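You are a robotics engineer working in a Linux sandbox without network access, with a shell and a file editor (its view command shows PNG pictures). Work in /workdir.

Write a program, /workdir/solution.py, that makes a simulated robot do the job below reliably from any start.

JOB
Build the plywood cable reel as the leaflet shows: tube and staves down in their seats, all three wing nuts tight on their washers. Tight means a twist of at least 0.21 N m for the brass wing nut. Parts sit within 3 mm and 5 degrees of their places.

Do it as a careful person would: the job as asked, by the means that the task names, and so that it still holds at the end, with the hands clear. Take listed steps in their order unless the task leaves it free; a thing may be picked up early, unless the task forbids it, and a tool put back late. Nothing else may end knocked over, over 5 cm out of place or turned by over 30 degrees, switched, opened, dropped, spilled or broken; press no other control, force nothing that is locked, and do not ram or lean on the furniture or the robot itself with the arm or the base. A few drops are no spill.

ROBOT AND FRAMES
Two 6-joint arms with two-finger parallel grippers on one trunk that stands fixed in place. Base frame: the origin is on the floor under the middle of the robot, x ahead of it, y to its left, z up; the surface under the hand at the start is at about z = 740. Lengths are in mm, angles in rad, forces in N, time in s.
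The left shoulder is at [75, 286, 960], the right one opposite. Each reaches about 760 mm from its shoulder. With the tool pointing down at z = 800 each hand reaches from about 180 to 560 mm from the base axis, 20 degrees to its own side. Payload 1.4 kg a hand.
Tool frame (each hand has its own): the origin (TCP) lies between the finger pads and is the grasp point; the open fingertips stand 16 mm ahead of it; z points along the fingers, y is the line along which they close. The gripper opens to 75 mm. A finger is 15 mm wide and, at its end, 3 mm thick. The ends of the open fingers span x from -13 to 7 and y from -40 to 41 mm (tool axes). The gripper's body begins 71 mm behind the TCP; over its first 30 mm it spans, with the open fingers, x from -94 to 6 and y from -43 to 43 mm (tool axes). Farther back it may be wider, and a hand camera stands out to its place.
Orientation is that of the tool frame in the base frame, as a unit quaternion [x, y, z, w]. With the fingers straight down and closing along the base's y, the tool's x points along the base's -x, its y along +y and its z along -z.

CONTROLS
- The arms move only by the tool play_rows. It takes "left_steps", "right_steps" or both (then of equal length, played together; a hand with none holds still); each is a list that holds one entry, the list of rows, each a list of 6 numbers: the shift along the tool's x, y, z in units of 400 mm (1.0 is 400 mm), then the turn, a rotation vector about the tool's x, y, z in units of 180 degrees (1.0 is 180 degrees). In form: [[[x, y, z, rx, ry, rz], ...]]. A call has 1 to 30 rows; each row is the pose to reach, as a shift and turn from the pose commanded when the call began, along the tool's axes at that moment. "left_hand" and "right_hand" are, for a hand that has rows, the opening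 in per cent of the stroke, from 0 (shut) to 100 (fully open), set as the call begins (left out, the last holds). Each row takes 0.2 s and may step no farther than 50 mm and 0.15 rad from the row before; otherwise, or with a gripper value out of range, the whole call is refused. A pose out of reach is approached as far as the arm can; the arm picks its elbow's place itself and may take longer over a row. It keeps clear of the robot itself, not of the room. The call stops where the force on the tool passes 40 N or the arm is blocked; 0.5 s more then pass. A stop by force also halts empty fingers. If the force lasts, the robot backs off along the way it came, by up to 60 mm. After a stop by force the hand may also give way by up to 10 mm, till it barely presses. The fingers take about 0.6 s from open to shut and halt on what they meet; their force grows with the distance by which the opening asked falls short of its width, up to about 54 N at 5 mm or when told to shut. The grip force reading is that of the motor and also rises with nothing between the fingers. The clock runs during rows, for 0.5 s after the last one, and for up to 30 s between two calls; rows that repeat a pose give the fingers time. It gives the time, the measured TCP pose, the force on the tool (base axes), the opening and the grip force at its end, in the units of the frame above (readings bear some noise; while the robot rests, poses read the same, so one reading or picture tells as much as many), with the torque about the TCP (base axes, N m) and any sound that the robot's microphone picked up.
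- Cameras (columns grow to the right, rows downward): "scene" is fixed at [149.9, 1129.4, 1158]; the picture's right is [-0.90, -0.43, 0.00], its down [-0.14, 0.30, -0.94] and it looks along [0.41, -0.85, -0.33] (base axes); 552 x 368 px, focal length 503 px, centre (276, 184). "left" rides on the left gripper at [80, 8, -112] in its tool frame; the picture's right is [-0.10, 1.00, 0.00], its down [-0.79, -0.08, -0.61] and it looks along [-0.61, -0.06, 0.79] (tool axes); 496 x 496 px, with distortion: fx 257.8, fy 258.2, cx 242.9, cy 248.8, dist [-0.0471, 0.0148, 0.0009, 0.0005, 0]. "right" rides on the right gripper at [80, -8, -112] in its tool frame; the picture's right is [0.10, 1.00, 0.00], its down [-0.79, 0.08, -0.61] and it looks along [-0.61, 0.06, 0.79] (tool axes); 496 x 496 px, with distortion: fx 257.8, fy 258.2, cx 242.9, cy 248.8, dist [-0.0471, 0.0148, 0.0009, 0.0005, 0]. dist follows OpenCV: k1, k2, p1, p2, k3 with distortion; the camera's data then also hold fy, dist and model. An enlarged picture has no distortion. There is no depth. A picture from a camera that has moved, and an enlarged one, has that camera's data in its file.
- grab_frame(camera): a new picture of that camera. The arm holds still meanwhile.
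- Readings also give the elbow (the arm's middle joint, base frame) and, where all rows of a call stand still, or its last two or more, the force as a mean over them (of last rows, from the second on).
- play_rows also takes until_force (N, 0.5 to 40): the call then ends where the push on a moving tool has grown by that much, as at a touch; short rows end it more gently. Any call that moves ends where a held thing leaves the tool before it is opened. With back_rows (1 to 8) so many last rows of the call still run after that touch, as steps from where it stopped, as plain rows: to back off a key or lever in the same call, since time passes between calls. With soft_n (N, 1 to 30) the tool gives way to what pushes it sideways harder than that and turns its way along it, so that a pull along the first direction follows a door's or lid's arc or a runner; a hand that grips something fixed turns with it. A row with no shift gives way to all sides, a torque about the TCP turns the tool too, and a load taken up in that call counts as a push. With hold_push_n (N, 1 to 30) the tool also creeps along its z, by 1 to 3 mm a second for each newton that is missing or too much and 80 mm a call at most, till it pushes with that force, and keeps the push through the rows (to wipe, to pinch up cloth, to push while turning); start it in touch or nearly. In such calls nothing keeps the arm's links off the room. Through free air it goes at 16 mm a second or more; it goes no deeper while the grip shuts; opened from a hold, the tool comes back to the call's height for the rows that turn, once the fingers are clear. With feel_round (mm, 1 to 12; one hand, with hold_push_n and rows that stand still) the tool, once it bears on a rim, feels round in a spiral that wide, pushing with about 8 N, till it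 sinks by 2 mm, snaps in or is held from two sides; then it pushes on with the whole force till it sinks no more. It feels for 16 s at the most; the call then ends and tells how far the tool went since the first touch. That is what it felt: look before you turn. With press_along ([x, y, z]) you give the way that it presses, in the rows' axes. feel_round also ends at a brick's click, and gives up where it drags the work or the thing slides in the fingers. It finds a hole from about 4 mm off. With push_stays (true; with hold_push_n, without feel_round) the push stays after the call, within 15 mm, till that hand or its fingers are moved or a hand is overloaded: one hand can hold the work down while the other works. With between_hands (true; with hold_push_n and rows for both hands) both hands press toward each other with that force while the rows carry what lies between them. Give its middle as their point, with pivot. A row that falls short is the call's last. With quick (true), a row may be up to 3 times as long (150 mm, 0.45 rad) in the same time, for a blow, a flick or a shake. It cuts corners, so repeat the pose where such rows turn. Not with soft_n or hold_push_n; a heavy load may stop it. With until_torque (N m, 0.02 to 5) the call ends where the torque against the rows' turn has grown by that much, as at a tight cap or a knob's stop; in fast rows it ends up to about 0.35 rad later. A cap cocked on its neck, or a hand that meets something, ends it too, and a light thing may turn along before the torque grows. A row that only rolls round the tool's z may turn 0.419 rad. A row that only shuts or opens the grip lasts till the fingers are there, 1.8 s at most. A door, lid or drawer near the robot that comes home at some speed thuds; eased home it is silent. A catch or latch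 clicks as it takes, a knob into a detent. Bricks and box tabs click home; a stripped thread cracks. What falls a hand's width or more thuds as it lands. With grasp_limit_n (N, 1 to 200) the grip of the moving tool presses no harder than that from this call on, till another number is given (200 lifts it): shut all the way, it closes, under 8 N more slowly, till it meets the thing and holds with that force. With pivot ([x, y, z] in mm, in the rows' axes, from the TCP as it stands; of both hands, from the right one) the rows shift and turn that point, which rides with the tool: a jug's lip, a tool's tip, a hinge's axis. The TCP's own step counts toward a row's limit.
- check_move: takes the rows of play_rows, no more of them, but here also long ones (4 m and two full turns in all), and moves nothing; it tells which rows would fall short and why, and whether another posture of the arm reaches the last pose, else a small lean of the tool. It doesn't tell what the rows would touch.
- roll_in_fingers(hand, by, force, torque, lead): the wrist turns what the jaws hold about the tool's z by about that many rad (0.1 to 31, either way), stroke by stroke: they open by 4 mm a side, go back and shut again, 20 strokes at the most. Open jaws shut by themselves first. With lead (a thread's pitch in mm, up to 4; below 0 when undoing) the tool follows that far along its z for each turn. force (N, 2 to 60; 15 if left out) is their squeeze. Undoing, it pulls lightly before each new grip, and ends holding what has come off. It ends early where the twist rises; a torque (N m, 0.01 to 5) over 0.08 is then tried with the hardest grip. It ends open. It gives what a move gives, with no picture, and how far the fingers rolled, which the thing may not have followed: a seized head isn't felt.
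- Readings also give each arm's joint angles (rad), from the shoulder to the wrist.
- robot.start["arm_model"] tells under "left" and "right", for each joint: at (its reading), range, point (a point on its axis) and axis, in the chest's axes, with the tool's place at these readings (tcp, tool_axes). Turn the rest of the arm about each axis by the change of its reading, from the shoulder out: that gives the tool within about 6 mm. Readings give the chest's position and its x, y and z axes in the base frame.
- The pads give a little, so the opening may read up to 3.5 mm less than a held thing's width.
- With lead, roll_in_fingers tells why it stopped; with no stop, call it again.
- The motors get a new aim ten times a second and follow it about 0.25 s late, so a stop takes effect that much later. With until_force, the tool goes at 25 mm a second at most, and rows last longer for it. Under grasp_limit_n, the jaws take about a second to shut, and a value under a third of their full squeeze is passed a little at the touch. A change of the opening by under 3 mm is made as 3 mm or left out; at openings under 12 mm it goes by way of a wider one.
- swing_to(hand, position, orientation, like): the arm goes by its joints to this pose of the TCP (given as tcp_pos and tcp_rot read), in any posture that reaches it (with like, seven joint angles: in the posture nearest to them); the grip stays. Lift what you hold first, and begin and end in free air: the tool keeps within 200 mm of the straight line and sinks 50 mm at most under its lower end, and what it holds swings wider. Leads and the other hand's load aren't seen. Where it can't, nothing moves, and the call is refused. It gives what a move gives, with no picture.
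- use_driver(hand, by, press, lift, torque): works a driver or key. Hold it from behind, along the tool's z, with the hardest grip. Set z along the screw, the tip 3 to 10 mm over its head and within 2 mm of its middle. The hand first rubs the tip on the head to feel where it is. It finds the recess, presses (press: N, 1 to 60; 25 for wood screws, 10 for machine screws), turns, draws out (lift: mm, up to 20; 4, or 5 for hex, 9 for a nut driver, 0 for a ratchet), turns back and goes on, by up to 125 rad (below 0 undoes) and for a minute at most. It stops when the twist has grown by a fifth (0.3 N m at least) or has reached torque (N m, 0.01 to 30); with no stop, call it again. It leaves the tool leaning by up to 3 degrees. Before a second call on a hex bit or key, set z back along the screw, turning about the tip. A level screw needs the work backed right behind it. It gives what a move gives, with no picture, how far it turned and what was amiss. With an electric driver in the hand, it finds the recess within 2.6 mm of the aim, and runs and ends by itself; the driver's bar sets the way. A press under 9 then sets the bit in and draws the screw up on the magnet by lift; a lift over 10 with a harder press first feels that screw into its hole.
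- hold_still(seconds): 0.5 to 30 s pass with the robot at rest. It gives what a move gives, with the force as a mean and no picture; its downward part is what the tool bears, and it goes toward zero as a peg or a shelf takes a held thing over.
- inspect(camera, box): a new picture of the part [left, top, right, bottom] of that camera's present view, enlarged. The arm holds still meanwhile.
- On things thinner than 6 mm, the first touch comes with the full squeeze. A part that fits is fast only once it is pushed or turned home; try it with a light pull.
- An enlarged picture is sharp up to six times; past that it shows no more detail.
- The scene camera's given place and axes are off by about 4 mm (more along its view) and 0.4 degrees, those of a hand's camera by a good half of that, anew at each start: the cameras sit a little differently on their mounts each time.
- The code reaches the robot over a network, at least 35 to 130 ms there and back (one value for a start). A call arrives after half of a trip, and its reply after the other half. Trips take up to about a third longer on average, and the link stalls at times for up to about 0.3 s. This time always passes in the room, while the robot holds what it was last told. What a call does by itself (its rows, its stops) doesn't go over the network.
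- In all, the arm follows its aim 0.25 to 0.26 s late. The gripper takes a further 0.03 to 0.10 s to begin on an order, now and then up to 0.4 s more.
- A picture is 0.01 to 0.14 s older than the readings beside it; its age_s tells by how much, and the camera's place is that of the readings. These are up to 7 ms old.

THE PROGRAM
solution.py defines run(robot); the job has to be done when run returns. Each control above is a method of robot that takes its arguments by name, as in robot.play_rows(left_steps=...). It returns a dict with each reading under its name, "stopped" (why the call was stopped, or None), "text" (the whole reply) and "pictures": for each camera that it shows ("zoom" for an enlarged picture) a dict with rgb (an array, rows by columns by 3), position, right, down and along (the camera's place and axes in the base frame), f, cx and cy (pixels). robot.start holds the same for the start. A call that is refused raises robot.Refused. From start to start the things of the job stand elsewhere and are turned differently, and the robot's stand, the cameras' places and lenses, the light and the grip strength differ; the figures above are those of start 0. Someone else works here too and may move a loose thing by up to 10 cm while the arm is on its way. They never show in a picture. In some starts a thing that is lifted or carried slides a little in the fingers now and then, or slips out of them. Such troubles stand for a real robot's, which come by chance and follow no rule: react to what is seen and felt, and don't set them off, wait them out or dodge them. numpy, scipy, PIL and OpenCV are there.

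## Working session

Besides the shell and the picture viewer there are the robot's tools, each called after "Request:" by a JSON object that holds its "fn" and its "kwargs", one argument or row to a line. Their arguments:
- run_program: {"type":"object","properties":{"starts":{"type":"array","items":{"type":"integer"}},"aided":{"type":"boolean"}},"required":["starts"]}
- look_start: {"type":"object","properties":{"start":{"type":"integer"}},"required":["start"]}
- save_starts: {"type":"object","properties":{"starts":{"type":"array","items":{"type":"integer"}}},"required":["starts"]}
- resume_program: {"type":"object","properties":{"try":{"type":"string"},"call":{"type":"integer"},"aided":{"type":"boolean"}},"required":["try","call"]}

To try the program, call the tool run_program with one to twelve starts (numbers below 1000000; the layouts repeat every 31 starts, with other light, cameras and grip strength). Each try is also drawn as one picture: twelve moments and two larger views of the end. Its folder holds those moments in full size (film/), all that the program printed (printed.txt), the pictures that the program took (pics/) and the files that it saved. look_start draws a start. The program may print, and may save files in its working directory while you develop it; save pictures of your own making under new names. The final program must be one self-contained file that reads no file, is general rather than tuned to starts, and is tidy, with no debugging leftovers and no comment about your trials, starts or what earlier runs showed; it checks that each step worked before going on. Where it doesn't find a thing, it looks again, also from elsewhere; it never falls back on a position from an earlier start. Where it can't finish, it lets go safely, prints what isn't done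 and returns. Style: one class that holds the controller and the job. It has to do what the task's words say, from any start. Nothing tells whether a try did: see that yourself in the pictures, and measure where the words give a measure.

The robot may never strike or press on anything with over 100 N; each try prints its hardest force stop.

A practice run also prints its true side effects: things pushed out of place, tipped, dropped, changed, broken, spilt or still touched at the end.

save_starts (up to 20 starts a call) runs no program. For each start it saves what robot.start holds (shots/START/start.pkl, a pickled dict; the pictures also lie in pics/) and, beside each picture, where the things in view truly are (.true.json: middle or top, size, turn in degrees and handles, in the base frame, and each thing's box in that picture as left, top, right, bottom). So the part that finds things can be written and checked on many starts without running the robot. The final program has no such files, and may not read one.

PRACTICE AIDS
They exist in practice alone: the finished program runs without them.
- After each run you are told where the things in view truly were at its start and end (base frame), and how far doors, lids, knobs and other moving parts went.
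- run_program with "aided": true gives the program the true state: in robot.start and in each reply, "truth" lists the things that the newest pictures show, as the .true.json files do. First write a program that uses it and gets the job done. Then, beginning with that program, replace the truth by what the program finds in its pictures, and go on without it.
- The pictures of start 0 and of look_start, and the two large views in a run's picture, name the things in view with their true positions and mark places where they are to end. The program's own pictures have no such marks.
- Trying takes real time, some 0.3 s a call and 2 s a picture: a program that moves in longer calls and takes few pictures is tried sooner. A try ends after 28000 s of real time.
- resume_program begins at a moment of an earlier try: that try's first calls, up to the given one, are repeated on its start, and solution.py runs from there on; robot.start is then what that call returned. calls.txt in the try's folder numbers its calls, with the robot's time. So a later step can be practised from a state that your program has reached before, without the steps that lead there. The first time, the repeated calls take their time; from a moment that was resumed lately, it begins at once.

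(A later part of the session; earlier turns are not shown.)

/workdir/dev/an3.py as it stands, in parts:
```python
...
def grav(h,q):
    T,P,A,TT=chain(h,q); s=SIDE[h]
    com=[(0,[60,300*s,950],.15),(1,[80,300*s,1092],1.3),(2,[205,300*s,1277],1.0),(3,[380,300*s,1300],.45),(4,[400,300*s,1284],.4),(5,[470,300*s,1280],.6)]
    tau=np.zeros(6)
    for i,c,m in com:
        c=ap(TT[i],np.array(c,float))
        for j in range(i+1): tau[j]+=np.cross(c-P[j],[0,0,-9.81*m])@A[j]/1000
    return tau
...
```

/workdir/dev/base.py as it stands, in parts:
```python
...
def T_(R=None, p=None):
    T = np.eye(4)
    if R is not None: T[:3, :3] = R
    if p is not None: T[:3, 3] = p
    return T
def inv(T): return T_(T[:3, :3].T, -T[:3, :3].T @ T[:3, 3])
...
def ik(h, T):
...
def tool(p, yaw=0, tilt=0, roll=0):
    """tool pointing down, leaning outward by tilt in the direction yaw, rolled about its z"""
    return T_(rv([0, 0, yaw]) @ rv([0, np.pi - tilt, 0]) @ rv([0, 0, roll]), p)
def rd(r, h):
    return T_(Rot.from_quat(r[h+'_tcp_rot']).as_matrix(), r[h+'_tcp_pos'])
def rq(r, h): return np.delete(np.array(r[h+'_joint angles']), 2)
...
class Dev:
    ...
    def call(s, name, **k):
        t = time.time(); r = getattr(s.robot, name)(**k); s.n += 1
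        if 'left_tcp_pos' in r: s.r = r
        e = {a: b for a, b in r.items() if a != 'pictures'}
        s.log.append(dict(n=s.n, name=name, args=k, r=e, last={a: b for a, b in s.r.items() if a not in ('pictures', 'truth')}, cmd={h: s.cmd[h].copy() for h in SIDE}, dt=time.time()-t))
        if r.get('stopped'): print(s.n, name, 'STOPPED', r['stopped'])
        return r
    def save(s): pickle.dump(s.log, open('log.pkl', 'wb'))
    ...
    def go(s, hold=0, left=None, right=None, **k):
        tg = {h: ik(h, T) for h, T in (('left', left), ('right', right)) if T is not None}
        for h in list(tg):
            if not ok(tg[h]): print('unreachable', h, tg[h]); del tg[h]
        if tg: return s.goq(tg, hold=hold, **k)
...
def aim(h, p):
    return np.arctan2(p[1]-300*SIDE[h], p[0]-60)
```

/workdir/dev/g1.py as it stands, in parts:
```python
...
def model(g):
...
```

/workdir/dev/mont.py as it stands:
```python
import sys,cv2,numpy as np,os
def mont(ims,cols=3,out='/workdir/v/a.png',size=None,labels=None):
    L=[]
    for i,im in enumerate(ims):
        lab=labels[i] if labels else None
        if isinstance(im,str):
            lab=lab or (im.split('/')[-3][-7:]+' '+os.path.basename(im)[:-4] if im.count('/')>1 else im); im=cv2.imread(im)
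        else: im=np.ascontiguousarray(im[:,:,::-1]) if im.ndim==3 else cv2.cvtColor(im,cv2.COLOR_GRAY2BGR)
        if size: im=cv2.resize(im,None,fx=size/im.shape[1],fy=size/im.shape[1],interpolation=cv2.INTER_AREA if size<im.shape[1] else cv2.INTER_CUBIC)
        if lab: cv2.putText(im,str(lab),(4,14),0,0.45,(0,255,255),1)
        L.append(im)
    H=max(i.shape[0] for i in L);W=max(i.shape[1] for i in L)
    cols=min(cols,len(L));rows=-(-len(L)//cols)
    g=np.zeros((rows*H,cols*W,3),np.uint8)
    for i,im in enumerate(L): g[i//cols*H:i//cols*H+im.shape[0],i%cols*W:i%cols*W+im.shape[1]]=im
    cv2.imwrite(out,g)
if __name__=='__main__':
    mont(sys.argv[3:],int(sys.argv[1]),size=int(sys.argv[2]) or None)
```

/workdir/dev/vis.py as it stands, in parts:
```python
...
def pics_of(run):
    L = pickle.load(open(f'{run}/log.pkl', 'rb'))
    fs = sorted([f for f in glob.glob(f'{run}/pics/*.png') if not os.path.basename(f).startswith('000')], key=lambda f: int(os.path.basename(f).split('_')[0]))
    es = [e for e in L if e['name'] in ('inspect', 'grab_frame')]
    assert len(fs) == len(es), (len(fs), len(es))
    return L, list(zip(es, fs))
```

View /workdir/v/a.png

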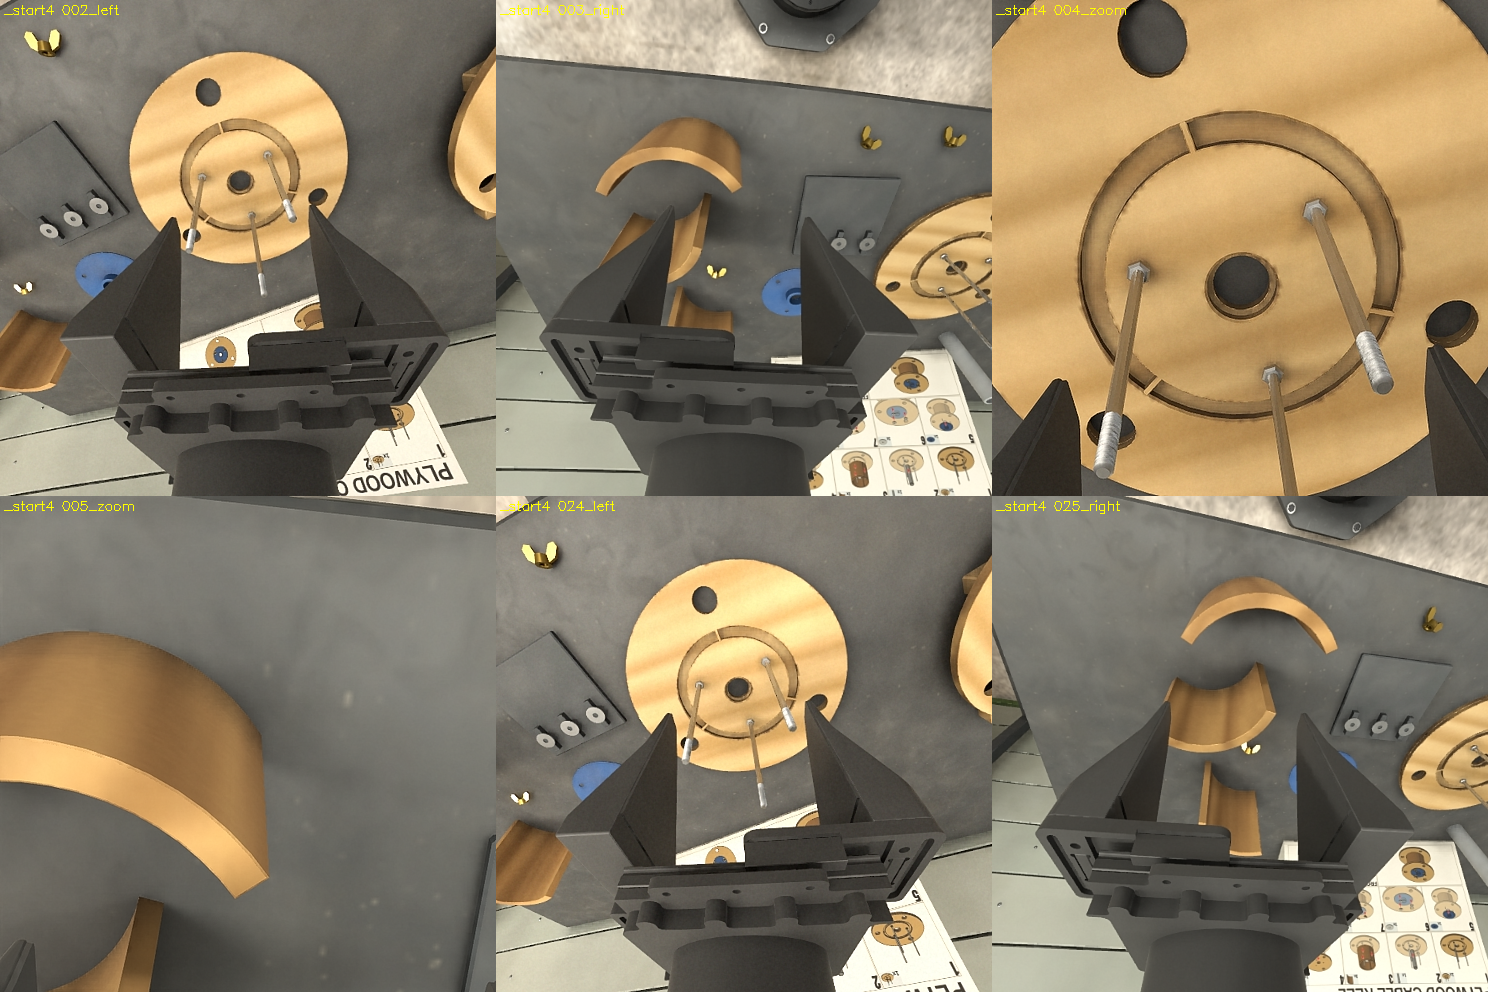

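```bash
cd /workdir; python3 dev/mont.py 3 552 runs/007_start4/pics/{003,004,007,008,010}_zoom.png runs/007_start4/pics/015_zoom.png; cat dev/g1.py dev/g2.py dev/an5.py dev/an6.py
```

```text
import sys; sys.path.insert(0,'/workdir/dev')
from vis import *
from mont import mont
from scipy.optimize import least_squares
# rectify the flange top from hand-picked hole centres
v=load('runs/005_start6/pics/002_left.png'); z=load('runs/005_start6/pics/004_zoom.png')
T0=inv(v.T)@T_(rv([0,0,np.radians(-87)]),[430,224,758])
def model(g):
    out=[]
    P,e=circle([0,0,0],134,120); out.append((P,e,e))
    for k in range(3):
        a=g[2]+k*2*np.pi/3; P,e=circle([g[0]*np.cos(a),g[0]*np.sin(a),0],g[1],24); out.append((P,-e,e))
    for r,sg in((g[3],-1),(g[4],1),(g[5],-1)):
        P,e=circle([0,0,0],r,60); out.append((P,sg*e,e))
    P,N,E=[np.vstack(x) for x in zip(*out)]
    return P,N,np.cross(E,[0,0,1])
uv=np.array([[205,101],[321,198],[199,242],[243,187]]); r=v.ray(uv); Ti=inv(T0); d=r@Ti[:3,:3].T; W=Ti[:3,3]-d*(Ti[2,3]/d[:,2:]); print(W, np.linalg.norm(W-W[3],axis=1), np.degrees(np.arctan2(*(W-W[3]).T[1::-1])))
a0=np.arctan2(*(W[0]-W[3])[1::-1]); T=T0@T_(p=W[3]*[1,1,0])
g=np.array([100,14,a0,73,61,17.])
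for rng in(8,6,4,3,2,2):
    P,N,Tt=model(g); obs=[find_edges(w,ap(T,P),N@T[:3,:3].T,Tt@T[:3,:3].T,rng*w.f/250) for w in(v,z)]
    def res(x):
        P=model(np.r_[x[5:]])[0]; Tn=T@twist(np.r_[x[:5],0])
        return np.concatenate([(((w.px(ap(Tn,P))-u)*n).sum(1))[ok_] for w,(u,n,ok_,b) in zip((v,z),obs)])
    s=least_squares(res,np.r_[np.zeros(5),g],loss='cauchy',f_scale=.5); g=s.x[5:]; T=T@twist(np.r_[s.x[:5],0]); print(g,np.degrees(g[2]),np.median(abs(s.fun)))
Tw=v.T@T; print(Tw[:3,3],np.degrees(Rot.from_matrix(Tw[:3,:3]).as_euler('xyz')))
im=cv2.resize(z.rgb,None,fx=2,fy=2)
for u in z.px(ap(T,model(g)[0])): cv2.circle(im,tuple(int(x) for x in (u*2+.5)),1,(255,0,0),-1)
mont([im])
import sys; sys.path.insert(0,'/workdir/dev')
from vis import *
from scipy.optimize import least_squares
fs=sorted(glob.glob('runs/007_start4/pics/0[12]*zoom.png'))[1:]; V=[load(f) for f in fs]
# wing face corners: outer root, elbow, widest, top, inner shoulder, inner root
U=[np.array([[1308,748],[1273,696],[1200,671],[1178,697],[1195,739],[1261,767],[1329,860],[1315,908],[1261,934],[1231,917],[1229,880],[1277,851]])-[1104,496],
   np.array([[231,1275],[280,1235],[297,1148],[270,1114],[229,1132],[208,1218],[123,1294],[65,1274],[21,1199],[34,1159],[78,1161],[126,1232]])-[0,992],
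   np.array([[740,1302],[790,1326],[860,1302],[874,1264],[848,1235],[775,1252],[672,1206],[661,1138],[704,1056],[745,1052],[763,1100],[726,1182]])-[552,992]]
def res(x):
    p=x[:12].reshape(6,2).copy(); p[2]=[16.5,p[2,1]]; P=np.r_[np.c_[p[:,0],np.zeros(6),p[:,1]],np.c_[-p[:,0],np.zeros(6),p[:,1]]]
    return np.concatenate([(v.px(ap(twist(x[12+6*i:18+6*i]),P))-u).ravel() for i,(v,u) in enumerate(zip(V,U))]+[[(p[3,1]-18)*10]])
p0=np.array([[6.5,1],[12,5],[16.5,15],[14,18],[9,17],[5,8]]); x0=[p0.ravel()]
for v,u in zip(V,U):
    P=np.r_[np.c_[p0[:,0],np.zeros(6),p0[:,1]],np.c_[-p0[:,0],np.zeros(6),p0[:,1]]].astype(float)
    _,r,t=cv2.solvePnP(P,u.astype(float),np.array([[v.f,0,v.c[0]],[0,v.f,v.c[1]],[0,0,1]]),None,flags=cv2.SOLVEPNP_IPPE); x0.append(np.r_[t.ravel(),r.ravel()])
s=least_squares(res,np.concatenate(x0)); print(s.x[:12].reshape(6,2),abs(s.fun).max())
for i,v in enumerate(V):
    T=twist(s.x[12+6*i:18+6*i]); W=v.T@T; print(W[:3,3],W[:3,2],W[:3,1],np.linalg.norm(T[:3,3]),v.f)
    if i==1:
        for uv in ([123,1307],[237,1288],[125,1234],[216,1220]):
            r=v.ray(np.array(uv)-[0,992]); Ti=inv(T); d=Ti[:3,:3]@r; y=-1.25*np.sign(Ti[1,3]); print(Ti[:3,3]+d*((y-Ti[1,3])/d[1]))
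import sys; sys.path.insert(0,'/workdir/dev')
from an3 import *
import glob
np.set_printoptions(precision=1)
for s in (2,6,8,20):
  L=pickle.load(open(f'runs/006_start{s}/log.pkl','rb'))
  for h in SIDE:
    rows=[];pq=None
    for e in L:
        if e['name']!='play_rows': continue
        q=rq(e['r'],h); qc=ik(h,e['cmd'][h])
        if pq is not None: rows.append((q-pq,(qc-q)*1000,grav(h,q)))
        pq=q
    d,e,t=[np.array(x) for x in zip(*rows)]; o=[]
    for j in range(6):
        m=abs(d[:,j])>.03; A=np.c_[np.ones(m.sum()),np.sign(d[m,j])]
        if j in(1,2,3): A=np.c_[A,t[m,j],abs(t[m,j])*np.sign(d[m,j])]
        x=np.linalg.lstsq(A,e[m,j],rcond=None)[0]; o.append(f'{x} s{np.std(A@x-e[m,j]):.1f}')
    print(s,h[0],' | '.join(o))
print(t.min(0),t.max(0))
import sys; sys.path.insert(0,'/workdir/dev')
from base import *
np.set_printoptions(precision=1)
for s,hs in ((6,['left']),(20,['right'])):
  L=pickle.load(open(f'runs/006_start{s}/log.pkl','rb'))
  for e in L:
    if e['name']!='play_rows': continue
    for h in hs:
        D=rd(e['r'],h)@inv(e['cmd'][h])
        print(s,e['n'],h,len(e['args'][h+'_steps'][0]),rd(e['r'],h)[:3,3]-e['cmd'][h][:3,3],np.degrees(Rot.from_matrix(D[:3,:3]).as_rotvec()),[l for l in e['r']['text'].split('\n') if not l.startswith(('left_','right_','chest','t:')) and 'allow a turn' not in l])
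```

View /workdir/v/a.png

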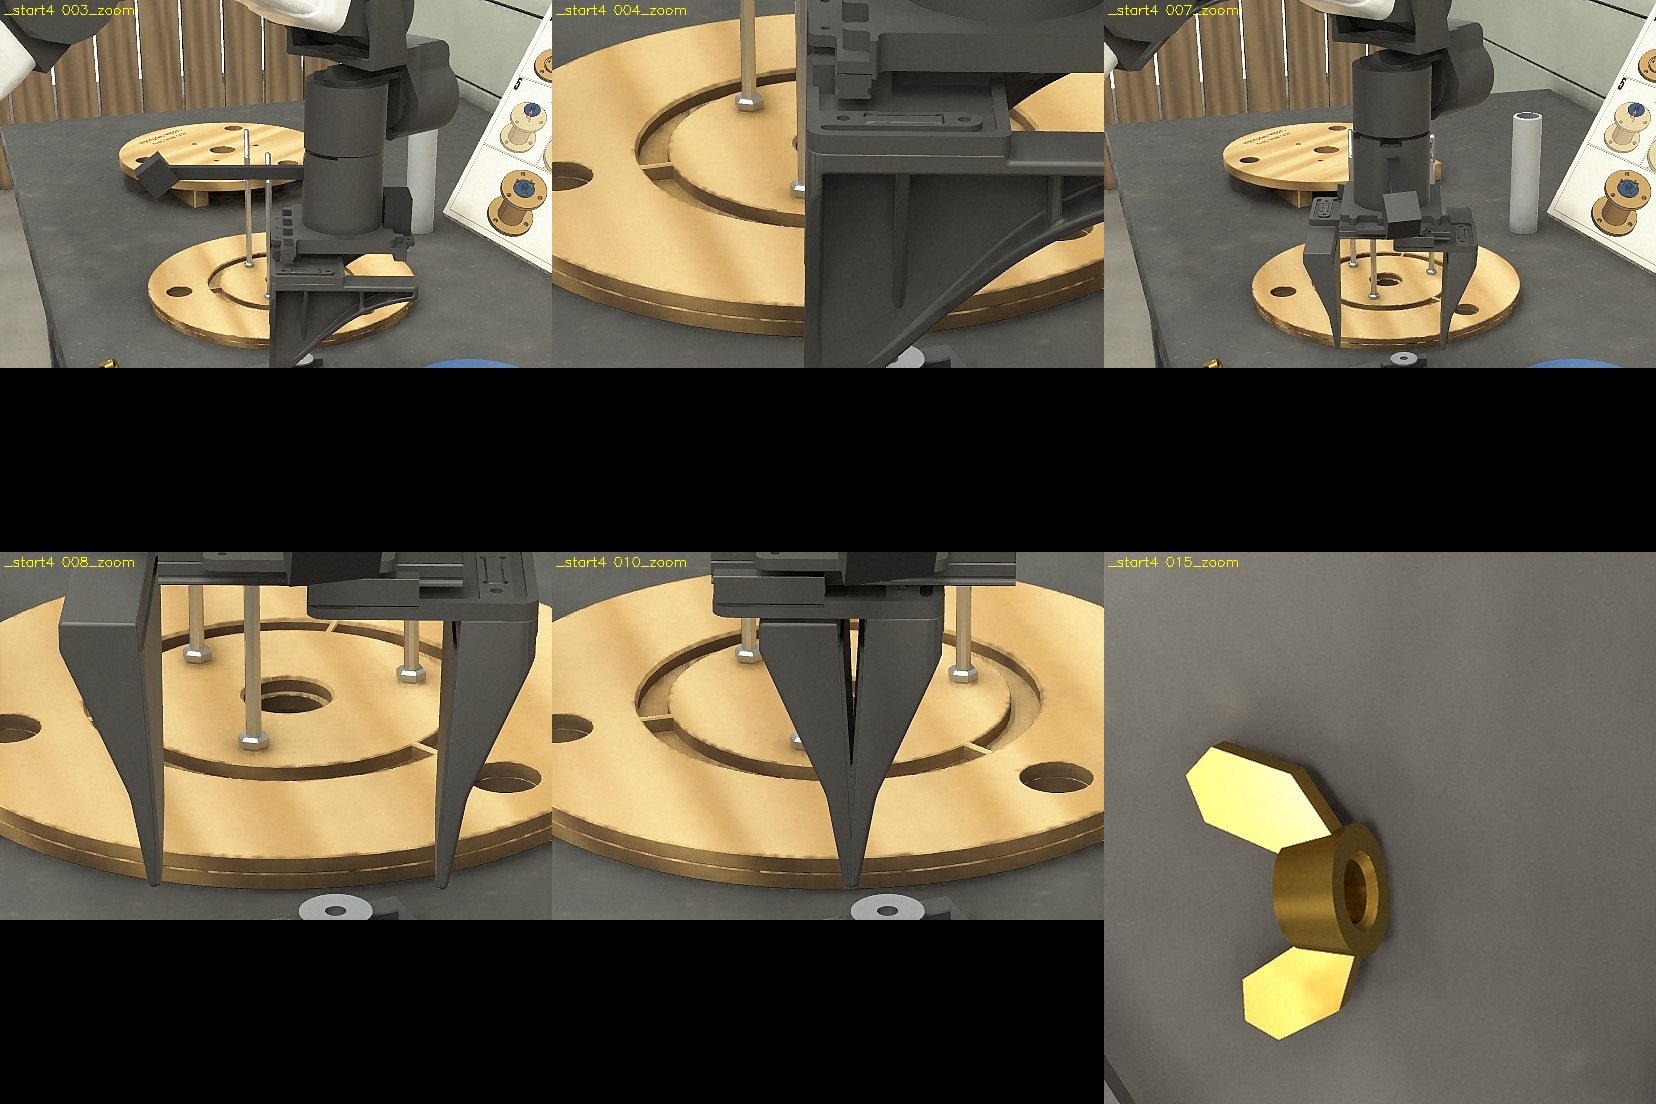

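```bash
cd /workdir; cat > dev/e4.py <<'EOF'
def run(robot):
    d = Dev(robot)
    try:
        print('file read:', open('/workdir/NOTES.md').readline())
    except Exception as e:
        print('file read failed', e)
    sc = robot.start['pictures']['scene']; S = T_(np.array([sc['right'], sc['down'], sc['along']]).T, sc['position'])
    def zoom(p, r):
        pc = (inv(S) @ np.r_[p, 1])[:3]; u = pc[:2]/pc[2]*sc['f'] + [276, 184]; r = r/pc[2]*sc['f']
        d.call('inspect', camera='scene', box=[int(x) for x in np.clip([u[0]-r*1.5, u[1]-r, u[0]+r*1.5, u[1]+r], 0, [552, 368, 552, 368])])
    P = np.array([440, -60, 880.])
    a = np.arctan2(P[1]-S[1, 3], P[0]-S[0, 3]) - np.pi/2
    d.go(left=tool([300, 300, 990]), right=tool(P+[0, 0, 50], a))
    d.go(right=tool(P, a), hold=1, right_hand=0)
    zoom(P+[20, 0, -5], 65)
    def rep(tag, h='left'):
        print(tag, 'pos', rd(d.r, h)[:3, 3]-d.cmd[h][:3, 3], 'dq', (ik(h, d.cmd[h])-rq(d.r, h))*1000, 't', d.r['t'], 'F', d.r[h+'_ft_force'], d.r[h+'_ft_torque'])
    d.go(right=tool([300, -250, 980]), right_hand=100)
    rep('before swing')
    for p in ([330, 280, 960], [330, 280, 960], [335, 280, 960], [300, 300, 990]):
        T = tool(p)
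        r = d.call('swing_to', hand='left', position=p, orientation=list(Rot.from_matrix(T[:3, :3]).as_quat())); d.cmd['left'] = T
        rep('swing'); print(r['text'][-300:])
    for p in ([300, 300, 960], [300, 300, 990], [330, 300, 960], [300, 330, 960]):
        d.go(left=tool(p), hold=2); rep('move')
    p = np.array([500, 58, 750.]); y = aim('left', p)
    d.go(left=tool(p+[0, 0, 190], y, .5), left_hand=0)
    d.go(left=tool(p+[0, 0, 5], y, .5), hold=1); rep('down')
    d.call('grab_frame', camera='left')
    for k in range(1, 5):
        d.go(left=tool(p+[0, 32*k, 5], y, .5), n=4, hold=1); rep('push')
    d.call('grab_frame', camera='left')
    d.go(left=tool(p+[0, 90, 5], y, .5), n=4, hold=1); rep('back')
    d.go(left=tool(p+[0, 90, 190], y, .5))
    d.save()
EOF
cat dev/base.py dev/e4.py > solution.py
```

```text
(no output)
```

Request:
{"fn": "run_program", "kwargs": {
  "starts": [4],
  "aided": true
}}

```text
start 4: the program ran to its end; ended at 27 s after 22 calls; force stops 0; side effects: none; picture: runs/008_start4/film.png
truly, at the start (base frame, mm): bottom flange with tie rods middle [521.0, 208.0, 820.0], turned -92.0 degrees; arbor tube middle [722.0, 321.0, 808.0], turned 149.0 degrees; drum stave middle [353.0, -242.0, 803.0], turned -174.0 degrees; drum stave middle [465.0, -264.0, 803.0], turned 21.0 degrees; drum stave middle [656.0, -222.0, 803.0], turned -33.0 degrees; top flange middle [556.0, 589.0, 768.0], turned 37.0 degrees; hub plate middle [613.0, -52.0, 748.0], turned -97.0 degrees; wide washer middle [482.0, 28.0, 757.0], turned -86.0 degrees; wide washer middle [485.0, -16.0, 757.0], turned -86.0 degrees; brass wing nut middle [324.0, 83.0, 745.0], turned -106.0 degrees; brass wing nut middle [566.0, -199.0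, 745.0], turned -100.0 degrees; brass wing nut middle [337.0, -20.0, 745.0], turned -125.0 degrees; hardware board middle [450.0, -19.0, 748.0], turned -86.0 degrees
truly, at the end (base frame, mm): bottom flange with tie rods middle [535.0, 297.0, 820.0], turned -94.0 degrees; arbor tube middle [722.0, 321.0, 808.0], turned 149.0 degrees; drum stave middle [353.0, -242.0, 803.0], turned -174.0 degrees; drum stave middle [465.0, -264.0, 803.0], turned 21.0 degrees; drum stave middle [656.0, -222.0, 803.0], turned -33.0 degrees; top flange middle [556.0, 589.0, 768.0], turned 37.0 degrees; hub plate middle [613.0, -52.0, 748.0], turned -97.0 degrees; wide washer middle [482.0, 28.0, 757.0], turned -86.0 degrees; wide washer middle [485.0, -16.0, 757.0], turned -86.0 degrees; wide washer middle [488.0, -60.0, 757.0], turned -86.0 degrees; brass wing nut middle [324.0, 83.0, 745.0], turned -106.0 degrees; brass wing nut middle [566.0, -199.0, 745.0], turned -100.0 degrees; brass wing nut middle [337.0, -20.0, 745.0], turned -125.0 degrees; hardware board middle [450.0, -19.0, 748.0], turned -86.0 degrees; leaflet middle [892.0, 160.0, 873.0], turned -82.0 degrees
2 -10.481  -9.309  -3.204   9.608] t 6.9 F [-3.5, 0.5, -2.2] [0.08, 0.09, -0.09]
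: [4.3, 2.7, 2.4]
right_ft_torque: [0.01, 0.05, -0.08]
right_opening: 75.0
right_grip_force: 0.2
right_joint angles: [0.183, 0.065, 0.0, 1.758, 1.325, 1.567, 0.185]
right_elbow: [95.9, -292.9, 1222.9]
chest position: [-0.1, -0.0, 960.1]
chest axes: [[1.0, 0.0, 0.0], [0.0, 1.0, 0.0], [0.0, 0.0, 1.0]]
swing pos [-6.2  2.8  0.6] dq [  4.614  15.313 -18.849  -5.871  -3.204   8.614] t 7.7 F [-6.4, 1.3, -3.0] [0.01, 0.05, -0.07]
: [3.9, 2.8, 3.0]
right_ft_torque: [0.07, 0.01, -0.08]
right_opening: 75.0
right_grip_force: 0.1
right_joint angles: [0.183, 0.065, 0.0, 1.759, 1.325, 1.567, 0.185]
right_elbow: [95.9, -292.9, 1222.9]
chest position: [-0.1, -0.0, 960.1]
chest axes: [[1.0, 0.0, 0.0], [0.0, 1.0, 0.0], [0.0, 0.0, 1.0]]
swing pos [ 8.7 -1.1  1.4] dq [ -5.     -4.116  14.05   21.659  -5.204 -16.   ] t 8.6 F [2.5, -1.4, 2.7] [0.07, -0.12, 0.06]
 2.4, 2.3]
right_ft_torque: [0.04, 0.03, -0.05]
right_opening: 75.0
right_grip_force: 0.1
right_joint angles: [0.182, 0.065, 0.0, 1.759, 1.325, 1.567, 0.185]
right_elbow: [95.9, -292.9, 1222.9]
chest position: [-0.2, -0.0, 960.1]
chest axes: [[1.0, 0.0, 0.0001], [0.0, 1.0, 0.0], [-0.0001, 0.0, 1.0]]
move pos [-0.5 -0.8  2.8] dq [ -5.      1.681  10.138 -13.226  -5.204 -10.   ] t 9.7 F [2.0, -1.2, 2.6] [0.01, 0.08, 0.06]
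move pos [-1.6 -0.7 -5.5] dq [ -5.     -4.116 -20.95   12.659  -5.204  -9.   ] t 10.9 F [-1.3, -0.5, -3.0] [0.06, -0.05, 0.05]
move pos [-6.9 -1.2 -0.8] dq [ -7.      7.972 -15.659 -11.72   -5.204 -10.   ] t 12.1 F [-4.6, -0.2, -1.9] [0.01, 0.04, 0.03]
move pos [ 1.7 -0.5 -0.9] dq [ -6.244 -18.355  12.85   -5.903  -7.204 -12.244] t 13.3 F [5.1, -0.8, 2.6] [0.03, 0.1, 0.08]
down pos [-2.4 -1.5  8.3] dq [ -3.157  23.723  -3.838 -19.292   8.796   5.   ] t 17.5 F [0.9, -0.9, 2.7] [0.04, 0.12, -0.05]
push pos [ -0.3 -19.8   3.9] dq [-23.995  -6.315  22.549   6.19   32.686 -22.162] t 19.2 F [3.0, -6.4, 1.4] [0.09, 0.05, 0.13]
push pos [  3.9 -26.3   4.8] dq [-24.778  -9.671  25.188  29.612  59.787 -22.9  ] t 20.8 F [4.7, -6.6, 0.8] [-0.12, 0.04, -0.01]
push pos [  5.  -27.5   4.3] dq [-27.242 -11.76   24.958  29.827  63.365 -24.128] t 22.4 F [5.4, -5.2, -1.8] [-0.11, 0.02, 0.0]
push pos [  4.9 -25.2   3.7] dq [-25.944 -10.753  18.258  28.892  63.804 -23.644] t 24.0 F [4.6, -4.6, -1.1] [-0.07, -0.07, 0.02]
back pos [ 1.1 -0.1  5.4] dq [  4.233  19.338 -13.764  14.353  13.731  10.798] t 25.6 F [-6.2, 3.1, 0.7] [-0.08, -0.09, -0.08]
```

```bash
cd /workdir; grep -E "^(file|before|swing|move)" runs/008_start4/printed.txt; ls runs/008_start4/pics; cat runs/008_start4/pics/003_zoom.json; python3 dev/mont.py 1 1380 runs/008_start4/pics/003_zoom.png
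```

```text
file read: # NOTES (dev memory)
before swing pos [ 1.2 -1.2 -2.7] dq [ -5.    -18.116   7.05   -3.341  -5.204 -10.   ] t 5.2 F [4.2, -1.0, 1.6] [0.02, 0.02, 0.06]
swing pos [-6.9  3.6  1.1] dq [  7.608   9.382 -10.481 -18.309  -3.204  16.608] t 6.1 F [-3.2, 1.4, -0.8] [0.06, 0.09, -0.07]
swing pos [-4.9  3.1  0.8] dq [  5.608   9.382 -10.481  -9.309  -3.204   9.608] t 6.9 F [-3.5, 0.5, -2.2] [0.08, 0.09, -0.09]
swing pos [-6.2  2.8  0.6] dq [  4.614  15.313 -18.849  -5.871  -3.204   8.614] t 7.7 F [-6.4, 1.3, -3.0] [0.01, 0.05, -0.07]
swing pos [ 8.7 -1.1  1.4] dq [ -5.     -4.116  14.05   21.659  -5.204 -16.   ] t 8.6 F [2.5, -1.4, 2.7] [0.07, -0.12, 0.06]
move pos [-0.5 -0.8  2.8] dq [ -5.      1.681  10.138 -13.226  -5.204 -10.   ] t 9.7 F [2.0, -1.2, 2.6] [0.01, 0.08, 0.06]
move pos [-1.6 -0.7 -5.5] dq [ -5.     -4.116 -20.95   12.659  -5.204  -9.   ] t 10.9 F [-1.3, -0.5, -3.0] [0.06, -0.05, 0.05]
move pos [-6.9 -1.2 -0.8] dq [ -7.      7.972 -15.659 -11.72   -5.204 -10.   ] t 12.1 F [-4.6, -0.2, -1.9] [0.01, 0.04, 0.03]
move pos [ 1.7 -0.5 -0.9] dq [ -6.244 -18.355  12.85   -5.903  -7.204 -12.244] t 13.3 F [5.1, -0.8, 2.6] [0.03, 0.1, 0.08]
000_left.json
000_left.png
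000_right.json
000_right.png
000_scene.json
000_scene.png
003_zoom.json
003_zoom.png
018_left.json
018_left.png
024_left.json
024_left.png
{"position": [230.5, -765.6, 1188.2], "right": [0.9491, -0.315, 0.0], "down": [-0.1218, -0.3669, -0.9222], "along": [0.2905, 0.8753, -0.3866], "f": 2268.7, "cx": 289.5, "cy": 179.5, "age_s": 0.087}
```

View /workdir/v/a.png

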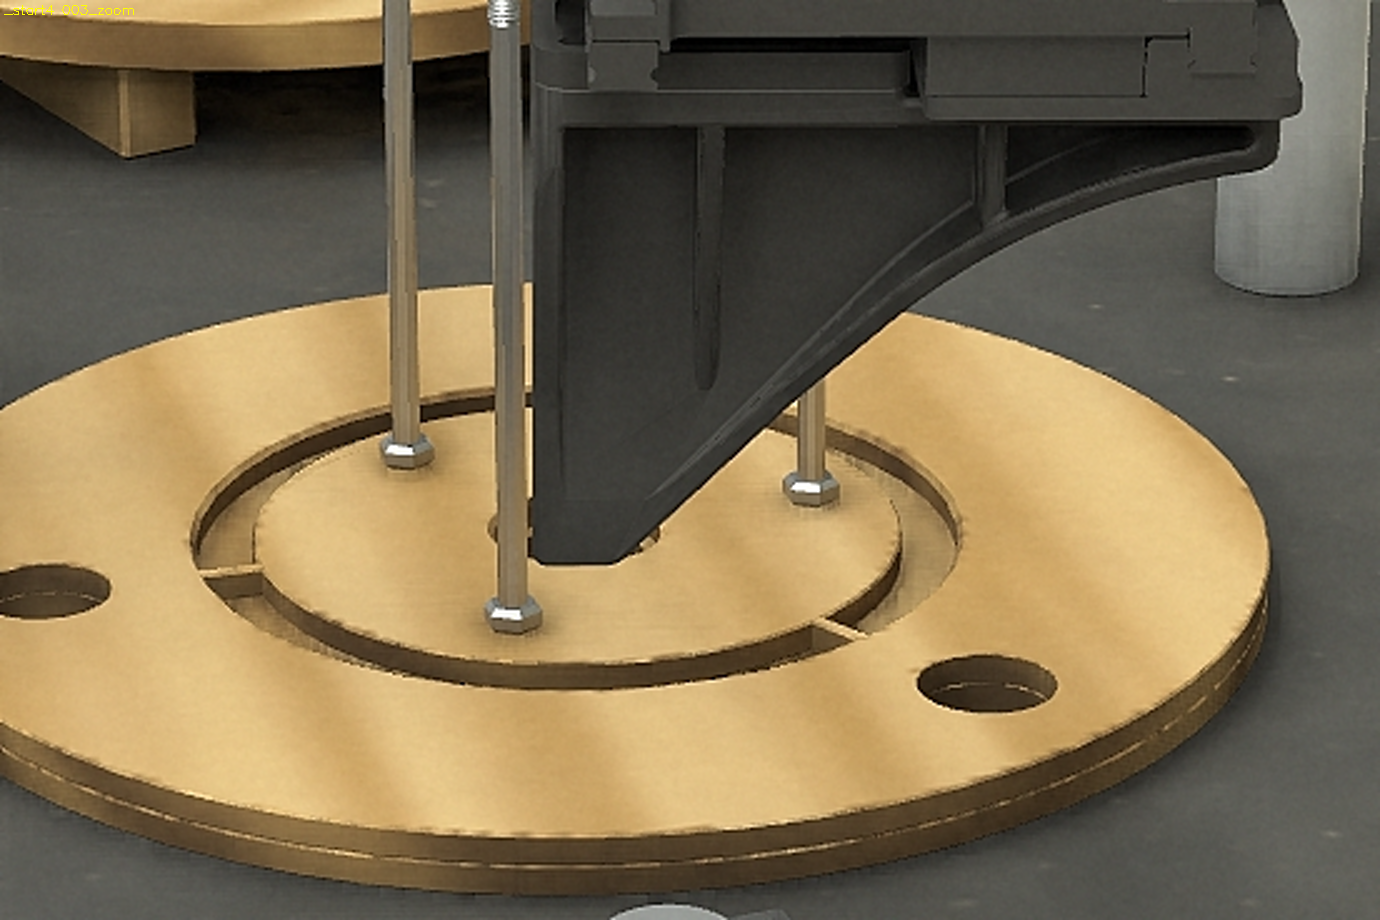

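```bash
mkdir -p /workdir/src; cd /workdir
cat > src/a_geo.py <<'EOF'
"""Builds the plywood cable reel: tube, staves, top flange, hub plate, washers and wing nuts.

Lengths are in mm and angles in rad. A pose is a 4 x 4 matrix, a twist is a shift followed by a rotation vector.
"""
from types import SimpleNamespace

import cv2
import numpy as np
from scipy import ndimage
from scipy.spatial import ConvexHull, cKDTree
from scipy.spatial.transform import Rotation

PI = np.pi
EYE = np.eye(4)
UP = np.array([0.0, 0.0, 1.0])
THIRDS = np.arange(3) * 2 * PI / 3
TABLE = 740.0


# ---------------------------------------------------------------- rigid motions

def twist(x):
    """The pose, or array of poses, of one twist or an array of twists."""
    x = np.asarray(x, float)
    T = np.zeros(x.shape[:-1] + (4, 4))
    T[..., :3, :3] = Rotation.from_rotvec(x[..., 3:].reshape(-1, 3)).as_matrix().reshape(x.shape[:-1] + (3, 3))
    T[..., :3, 3] = x[..., :3]
    T[..., 3, 3] = 1
    return T


def untwist(T):
    turn = Rotation.from_matrix(T[..., :3, :3].reshape(-1, 3, 3)).as_rotvec().reshape(T.shape[:-2] + (3,))
    return np.concatenate([T[..., :3, 3], turn], -1)


def shift(x=0.0, y=0.0, z=0.0):
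    T = np.tile(EYE, np.broadcast(x, y, z).shape + (1, 1))
    T[..., 0, 3], T[..., 1, 3], T[..., 2, 3] = x, y, z
    return T


def turn(axis, angle):
    """Rotation about the axis "x", "y" or "z"."""
    i, j = {"x": (1, 2), "y": (2, 0), "z": (0, 1)}[axis]
    T = np.tile(EYE, np.shape(angle) + (1, 1))
    T[..., i, i] = T[..., j, j] = np.cos(angle)
    T[..., j, i] = np.sin(angle)
    T[..., i, j] = -T[..., j, i]
    return T


def invert(T):
    inverse = np.zeros_like(T)
    inverse[..., :3, :3] = np.swapaxes(T[..., :3, :3], -1, -2)
    inverse[..., :3, 3:] = -inverse[..., :3, :3] @ T[..., :3, 3:]
    inverse[..., 3, 3] = 1
    return inverse


def carry(T, points):
    """The points (n x 3) as seen from outside the pose or poses T."""
    return points @ np.swapaxes(T[..., :3, :3], -1, -2) + T[..., None, :3, 3]


def spot(T, point):
    return T[..., :3, :3] @ point + T[..., :3, 3]


def adjoint(T):
    R = T[:3, :3]
    return np.block([[R, np.cross(np.eye(3), T[:3, 3]) @ R], [np.zeros((3, 3)), R]])


def norm(v):
    return np.linalg.norm(v, axis=-1)


def unit(v):
    return v / (norm(v)[..., None] + 1e-12)


def dot(a, b):
    return (a * b).sum(-1)


def polar(radius, angle, z=0.0):
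    return np.stack(np.broadcast_arrays(radius * np.cos(angle), radius * np.sin(angle), z), -1)


def wrap(angle, period=2 * PI):
    return (angle + period / 2) % period - period / 2


# ---------------------------------------------------------------- the arm
# Joints: base yaw, shoulder, elbow, wrist pitch, wrist yaw, roll; signed so that both arms share one model.

SIDE = {"left": 1, "right": -1}
LOWEST = np.array([-2.0, -1.536, -1.536, -1.536, -1.536, -2.059])
HIGHEST = np.array([2.0, 2.059, 1.483, 1.536, 1.536, 2.059])
STIFFNESS = np.array([80.0, 80.0, 80.0, 10.0, 10.0, 10.0])
JOINT_AXES = "zyyyzx"
LINKS = [shift(), shift(20), shift(0, 0, 264), shift(245, 0, 60), shift(74), shift()]
FLANGE_TO_TOOL = shift(166.3, 0, -44) @ turn("y", PI / 2)
LINK_MASSES = [0.15, 1.3, 1.0, 0.45, 0.4, 0.6]
LINK_CENTRES = np.array([[0, 0, -10], [0, 0, 132], [125, 0, 53], [55, 0, 16], [1, 0, 0], [71, 0, -4.0]])


def arm_frames(q):
    """The poses of the six links and of the tool over the arm's base."""
    frames, T = [], EYE
    for i in range(6):
        T = T @ LINKS[i] @ turn(JOINT_AXES[i], q[..., i])
        frames.append(T)
    return frames + [T @ FLANGE_TO_TOOL]


def arm_screws(q):
    """The twist of the tool, in its own axes, for a unit turn of each joint (6 x 6)."""
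    frames = arm_frames(q)
    seen = invert(frames[6]) @ np.array(frames[:6])
    axes = np.array([T[:3, "xyz".index(a)] for T, a in zip(seen, JOINT_AXES)])
    return np.vstack([np.cross(seen[:, :3, 3], axes).T, axes.T])


def arm_joints(T):
    """The joints that put the tool at T over the arm's base; NaN out of reach."""
    wrist = T[..., :3, 3] - 166.3 * T[..., :3, 2] - 44 * T[..., :3, 0]
    base = np.arctan2(wrist[..., 1], wrist[..., 0])
    T = turn("z", -base) @ T
    yaw = np.arcsin(np.clip(T[..., 1, 2], -1, 1))
    pitch = wrap(np.arctan2(-T[..., 2, 2], T[..., 0, 2]) - PI / 3) + PI / 3
    out = np.hypot(wrist[..., 0], wrist[..., 1]) - 20 - 74 * np.cos(pitch)
    height = wrist[..., 2] + 74 * np.sin(pitch)
    span = np.hypot(out, height)
    cosine = (264 ** 2 + span ** 2 - 245 ** 2 - 60 ** 2) / (2 * 264 * span)
    shoulder = np.arctan2(out, height) - np.arccos(np.where(np.abs(cosine) < 1, cosine, np.nan))
    forearm = np.arctan2(264 * np.cos(shoulder) - height, out - 264 * np.sin(shoulder)) + np.arctan2(60, 245)
    T = turn("z", -yaw) @ turn("y", -pitch) @ T
    roll = np.arctan2(T[..., 1, 0], -T[..., 2, 0])
    return np.stack([base, shoulder, wrap(forearm - shoulder), wrap(pitch - forearm), yaw, roll], -1)


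def joint_slack(q):
    """How far the nearest joint is from its end; negative out of reach."""
    return np.nan_to_num(np.minimum(q - LOWEST, HIGHEST - q).min(-1), nan=-1.0)


def weight_torques(q, mass=0.0, centre=np.zeros(3)):
    """The joint torques (N m) that the arm's own weight exerts, and those of a mass at a point of the tool."""
    frames = arm_frames(q)
    places = [spot(T, c) for T, c in zip(frames, LINK_CENTRES)]
    load = spot(frames[6], centre)
    own, carried = [], []
    for i, name in enumerate(JOINT_AXES):
        origin, lever = frames[i][..., :3, 3], np.cross(frames[i][..., :3, "xyz".index(name)], UP) * 9.81e-3
        own.append(sum(m * dot(p - origin, lever) for m, p in zip(LINK_MASSES[i:], places[i:])))
        carried.append(mass * dot(load - origin, lever))
    return np.stack(own, -1), np.stack(carried, -1)


def pointing(position, heading, lean=0.0, roll=0.0):
    """The tool pointing down, leaning outward in the direction heading, and rolled about its own z."""
    return shift(*position) @ turn("z", heading) @ turn("y", PI - lean) @ turn("z", roll)


EOF
cat > /tmp/t1.py <<'EOF'
import sys,pickle; sys.path.insert(0,'/workdir/dev')
exec(open('/workdir/src/a_geo.py').read())
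import base as B
from an3 import grav
np.set_printoptions(precision=3,suppress=True,linewidth=200)
def readq(r,h):
    s=SIDE[h]; q=np.delete(np.array(r[h+'_joint angles']),2)
    return (q-[0,0,PI/2,0,PI/2,0])*[-s,1,1,1,s,-s]
for run in ('006_start2','006_start20'):
  L=pickle.load(open(f'/workdir/runs/{run}/log.pkl','rb'))
  for h in SIDE:
    E=[];C=[]
    for e in L:
        if e['name']!='play_rows': continue
        q=readq(e['r'],h); T=shift(60,300*SIDE[h],960)@arm_frames(q)[6]
        D=B.rd(e['r'],h); E.append(np.r_[T[:3,3]-D[:3,3],untwist(invert(D)@T)[3:]*1000]); C.append(e['r']['chest position'])
        assert abs(arm_joints(arm_frames(q)[6])-q).max()<1e-6
    print(run,h,np.mean(E,0),np.std(E,0),np.std(C,0))
print(weight_torques(q,.6,np.array([0,126.,0])), grav(h,B.rq(e['r'],h)))
d=np.array([1,2,3,4,5,6])*1e-5; print(untwist(invert(arm_frames(q)[6])@arm_frames(q+d)[6])*1e3, arm_screws(q)@d*1e3)
print(e['r']['text'])
EOF
python3 /tmp/t1.py; cat runs/008_start4/pics/018_left.json
```

```text
006_start2 left [0.028 0.053 0.045 0.564 0.079 0.274] [0.179 0.243 0.27  1.063 1.224 1.483] [0. 0. 0.]
006_start2 right [-0.016 -0.021  0.021 -0.031  0.324  0.136] [0.18  0.244 0.258 1.093 0.982 0.984] [0. 0. 0.]
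006_start20 left [-0.057 -0.008  0.023  0.479 -0.248  0.079] [0.179 0.164 0.207 0.994 1.339 1.271] [0. 0. 0.]
006_start20 right [-0.024  0.016  0.18  -0.116 -0.273  0.064] [0.193 0.169 0.314 0.696 0.947 1.221] [0. 0. 0.]
{"position": [395.2, 123.3, 823.4], "right": [0.5645, 0.8243, 0.0432], "down": [0.3067, -0.258, 0.9162], "along": [0.7664, -0.5039, -0.3984], "f": 257.8, "cx": 242.9, "cy": 248.8, "fy": 258.2, "dist": [-0.0471, 0.0148, 0.0009, 0.0005, 0], "model": "radial", "age_s": 0.071}Traceback (most recent call last):
  File "/tmp/t1.py", line 19, in <module>
    print(weight_torques(q,.6,np.array([0,126.,0])), grav(h,B.rq(e['r'],h)))
                                                            ~~~~^^^^^^^^^^
  File "/workdir/dev/base.py", line 51, in rq
    def rq(r, h): return np.delete(np.array(r[h+'_joint angles']), 2)
                                            ~^^^^^^^^^^^^^^^^^^^
KeyError: 'right_joint angles'
```

```bash
cd /workdir; cat > /tmp/t1.py <<'EOF'
import sys,pickle; sys.path.insert(0,'/workdir/dev')
exec(open('/workdir/src/a_geo.py').read())
import base as B, vis, json
from an3 import grav
np.set_printoptions(precision=5,suppress=True,linewidth=200)
def readq(r,h):
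    s=SIDE[h]; q=np.delete(np.array(r[h+'_joint angles']),2)
    return (q-[0,0,PI/2,0,PI/2,0])*[-s,1,1,1,s,-s]
X={h:[] for h in SIDE}
for run in ('006_start2','006_start20','006_start6','006_start8'):
    L,ps=vis.pics_of('runs/'+run)
    for e,f in ps:
        h=e['args']['camera']
        if h=='scene': continue
        p=json.load(open(f[:-4]+'.json')); C=np.eye(4); C[:3,:3]=Rotation.from_matrix(np.array([p['right'],p['down'],p['along']]).T).as_matrix(); C[:3,3]=p['position']
        q=readq(e['last'],h); T=shift(60,300*SIDE[h],960)@arm_frames(q)[6]
        X[h].append(untwist(invert(T)@C))
for h in X: print(h,len(X[h]),np.median(X[h],0),np.std(X[h],0)); print(twist(np.median(X[h],0)))
print(weight_torques(q,.6,np.array([0,126.,0])), grav(h,B.rq(e['last'],h)))
d=np.array([1,2,3,4,5,6])*1e-5; print(untwist(invert(arm_frames(q)[6])@arm_frames(q+d)[6])*1e3, arm_screws(q)@d*1e3)
for s in range(0,31,6):
    st=pickle.load(open(f'shots/{s}/start.pkl','rb'))
    print(s,[{k:v for k,v in st['pictures'][c].items() if k in('f','fy','cx','cy','dist')} for c in st['pictures']])
EOF
python3 /tmp/t1.py
```

```text
left 64 [  79.45696    7.47948 -112.30926   -0.49732   -0.54719    1.60069] [0.50257 0.62501 0.36611 0.00171 0.00153 0.00186]
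[[  -0.09648   -0.7868    -0.60962   79.45696]
 [   0.99534   -0.07652   -0.05876    7.47948]
 [  -0.00041   -0.61245    0.79051 -112.30926]
 [   0.         0.         0.         1.     ]]
right 64 [  79.31947   -8.21522 -112.31043   -0.53377   -0.48347    1.41494] [0.58833 0.76515 0.51259 0.00179 0.00167 0.00279]
[[   0.09805   -0.78697   -0.60915   79.31947]
 [   0.99518    0.07741    0.06018   -8.21522]
 [  -0.0002    -0.61211    0.79077 -112.31043]
 [   0.         0.         0.         1.     ]]
(array([ 0.     ,  4.21539,  4.90499,  0.01471, -0.35694, -0.0194 ]), array([ 0.     ,  1.2125 ,  1.34598, -0.13752, -1.2419 , -0.08726])) [ 0.       4.21539  4.90499  0.01471  0.35694 -0.0194 ]
[ 9.82411  3.55264  5.7123  -0.03929  0.06468  0.13032] [ 9.82476  3.55215  5.71299 -0.03929  0.06468  0.13032]
0 [{'f': 502.6, 'cx': 276.0, 'cy': 184.0}, {'f': 257.8, 'cx': 242.9, 'cy': 248.8, 'fy': 258.2, 'dist': array([-0.0471,  0.0148,  0.0009,  0.0005,  0.    ])}, {'f': 257.8, 'cx': 242.9, 'cy': 248.8, 'fy': 258.2, 'dist': array([-0.0471,  0.0148,  0.0009,  0.0005,  0.    ])}]
6 [{'f': 495.0, 'cx': 276.0, 'cy': 184.0}, {'f': 257.8, 'cx': 242.9, 'cy': 248.8, 'fy': 258.2, 'dist': array([-0.0471,  0.0148,  0.0009,  0.0005,  0.    ])}, {'f': 257.8, 'cx': 242.9, 'cy': 248.8, 'fy': 258.2, 'dist': array([-0.0471,  0.0148,  0.0009,  0.0005,  0.    ])}]
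12 [{'f': 501.8, 'cx': 276.0, 'cy': 184.0}, {'f': 257.8, 'cx': 242.9, 'cy': 248.8, 'fy': 258.2, 'dist': array([-0.0471,  0.0148,  0.0009,  0.0005,  0.    ])}, {'f': 257.8, 'cx': 242.9, 'cy': 248.8, 'fy': 258.2, 'dist': array([-0.0471,  0.0148,  0.0009,  0.0005,  0.    ])}]
18 [{'f': 492.6, 'cx': 276.0, 'cy': 184.0}, {'f': 257.8, 'cx': 242.9, 'cy': 248.8, 'fy': 258.2, 'dist': array([-0.0471,  0.0148,  0.0009,  0.0005,  0.    ])}, {'f': 257.8, 'cx': 242.9, 'cy': 248.8, 'fy': 258.2, 'dist': array([-0.0471,  0.0148,  0.0009,  0.0005,  0.    ])}]
24 [{'f': 490.5, 'cx': 276.0, 'cy': 184.0}, {'f': 257.8, 'cx': 242.9, 'cy': 248.8, 'fy': 258.2, 'dist': array([-0.0471,  0.0148,  0.0009,  0.0005,  0.    ])}, {'f': 257.8, 'cx': 242.9, 'cy': 248.8, 'fy': 258.2, 'dist': array([-0.0471,  0.0148,  0.0009,  0.0005,  0.    ])}]
30 [{'f': 375.7, 'cx': 276.0, 'cy': 184.0}, {'f': 257.8, 'cx': 242.9, 'cy': 248.8, 'fy': 258.2, 'dist': array([-0.0471,  0.0148,  0.0009,  0.0005,  0.    ])}, {'f': 257.8, 'cx': 242.9, 'cy': 248.8, 'fy': 258.2, 'dist': array([-0.0471,  0.0148,  0.0009,  0.0005,  0.    ])}]
```

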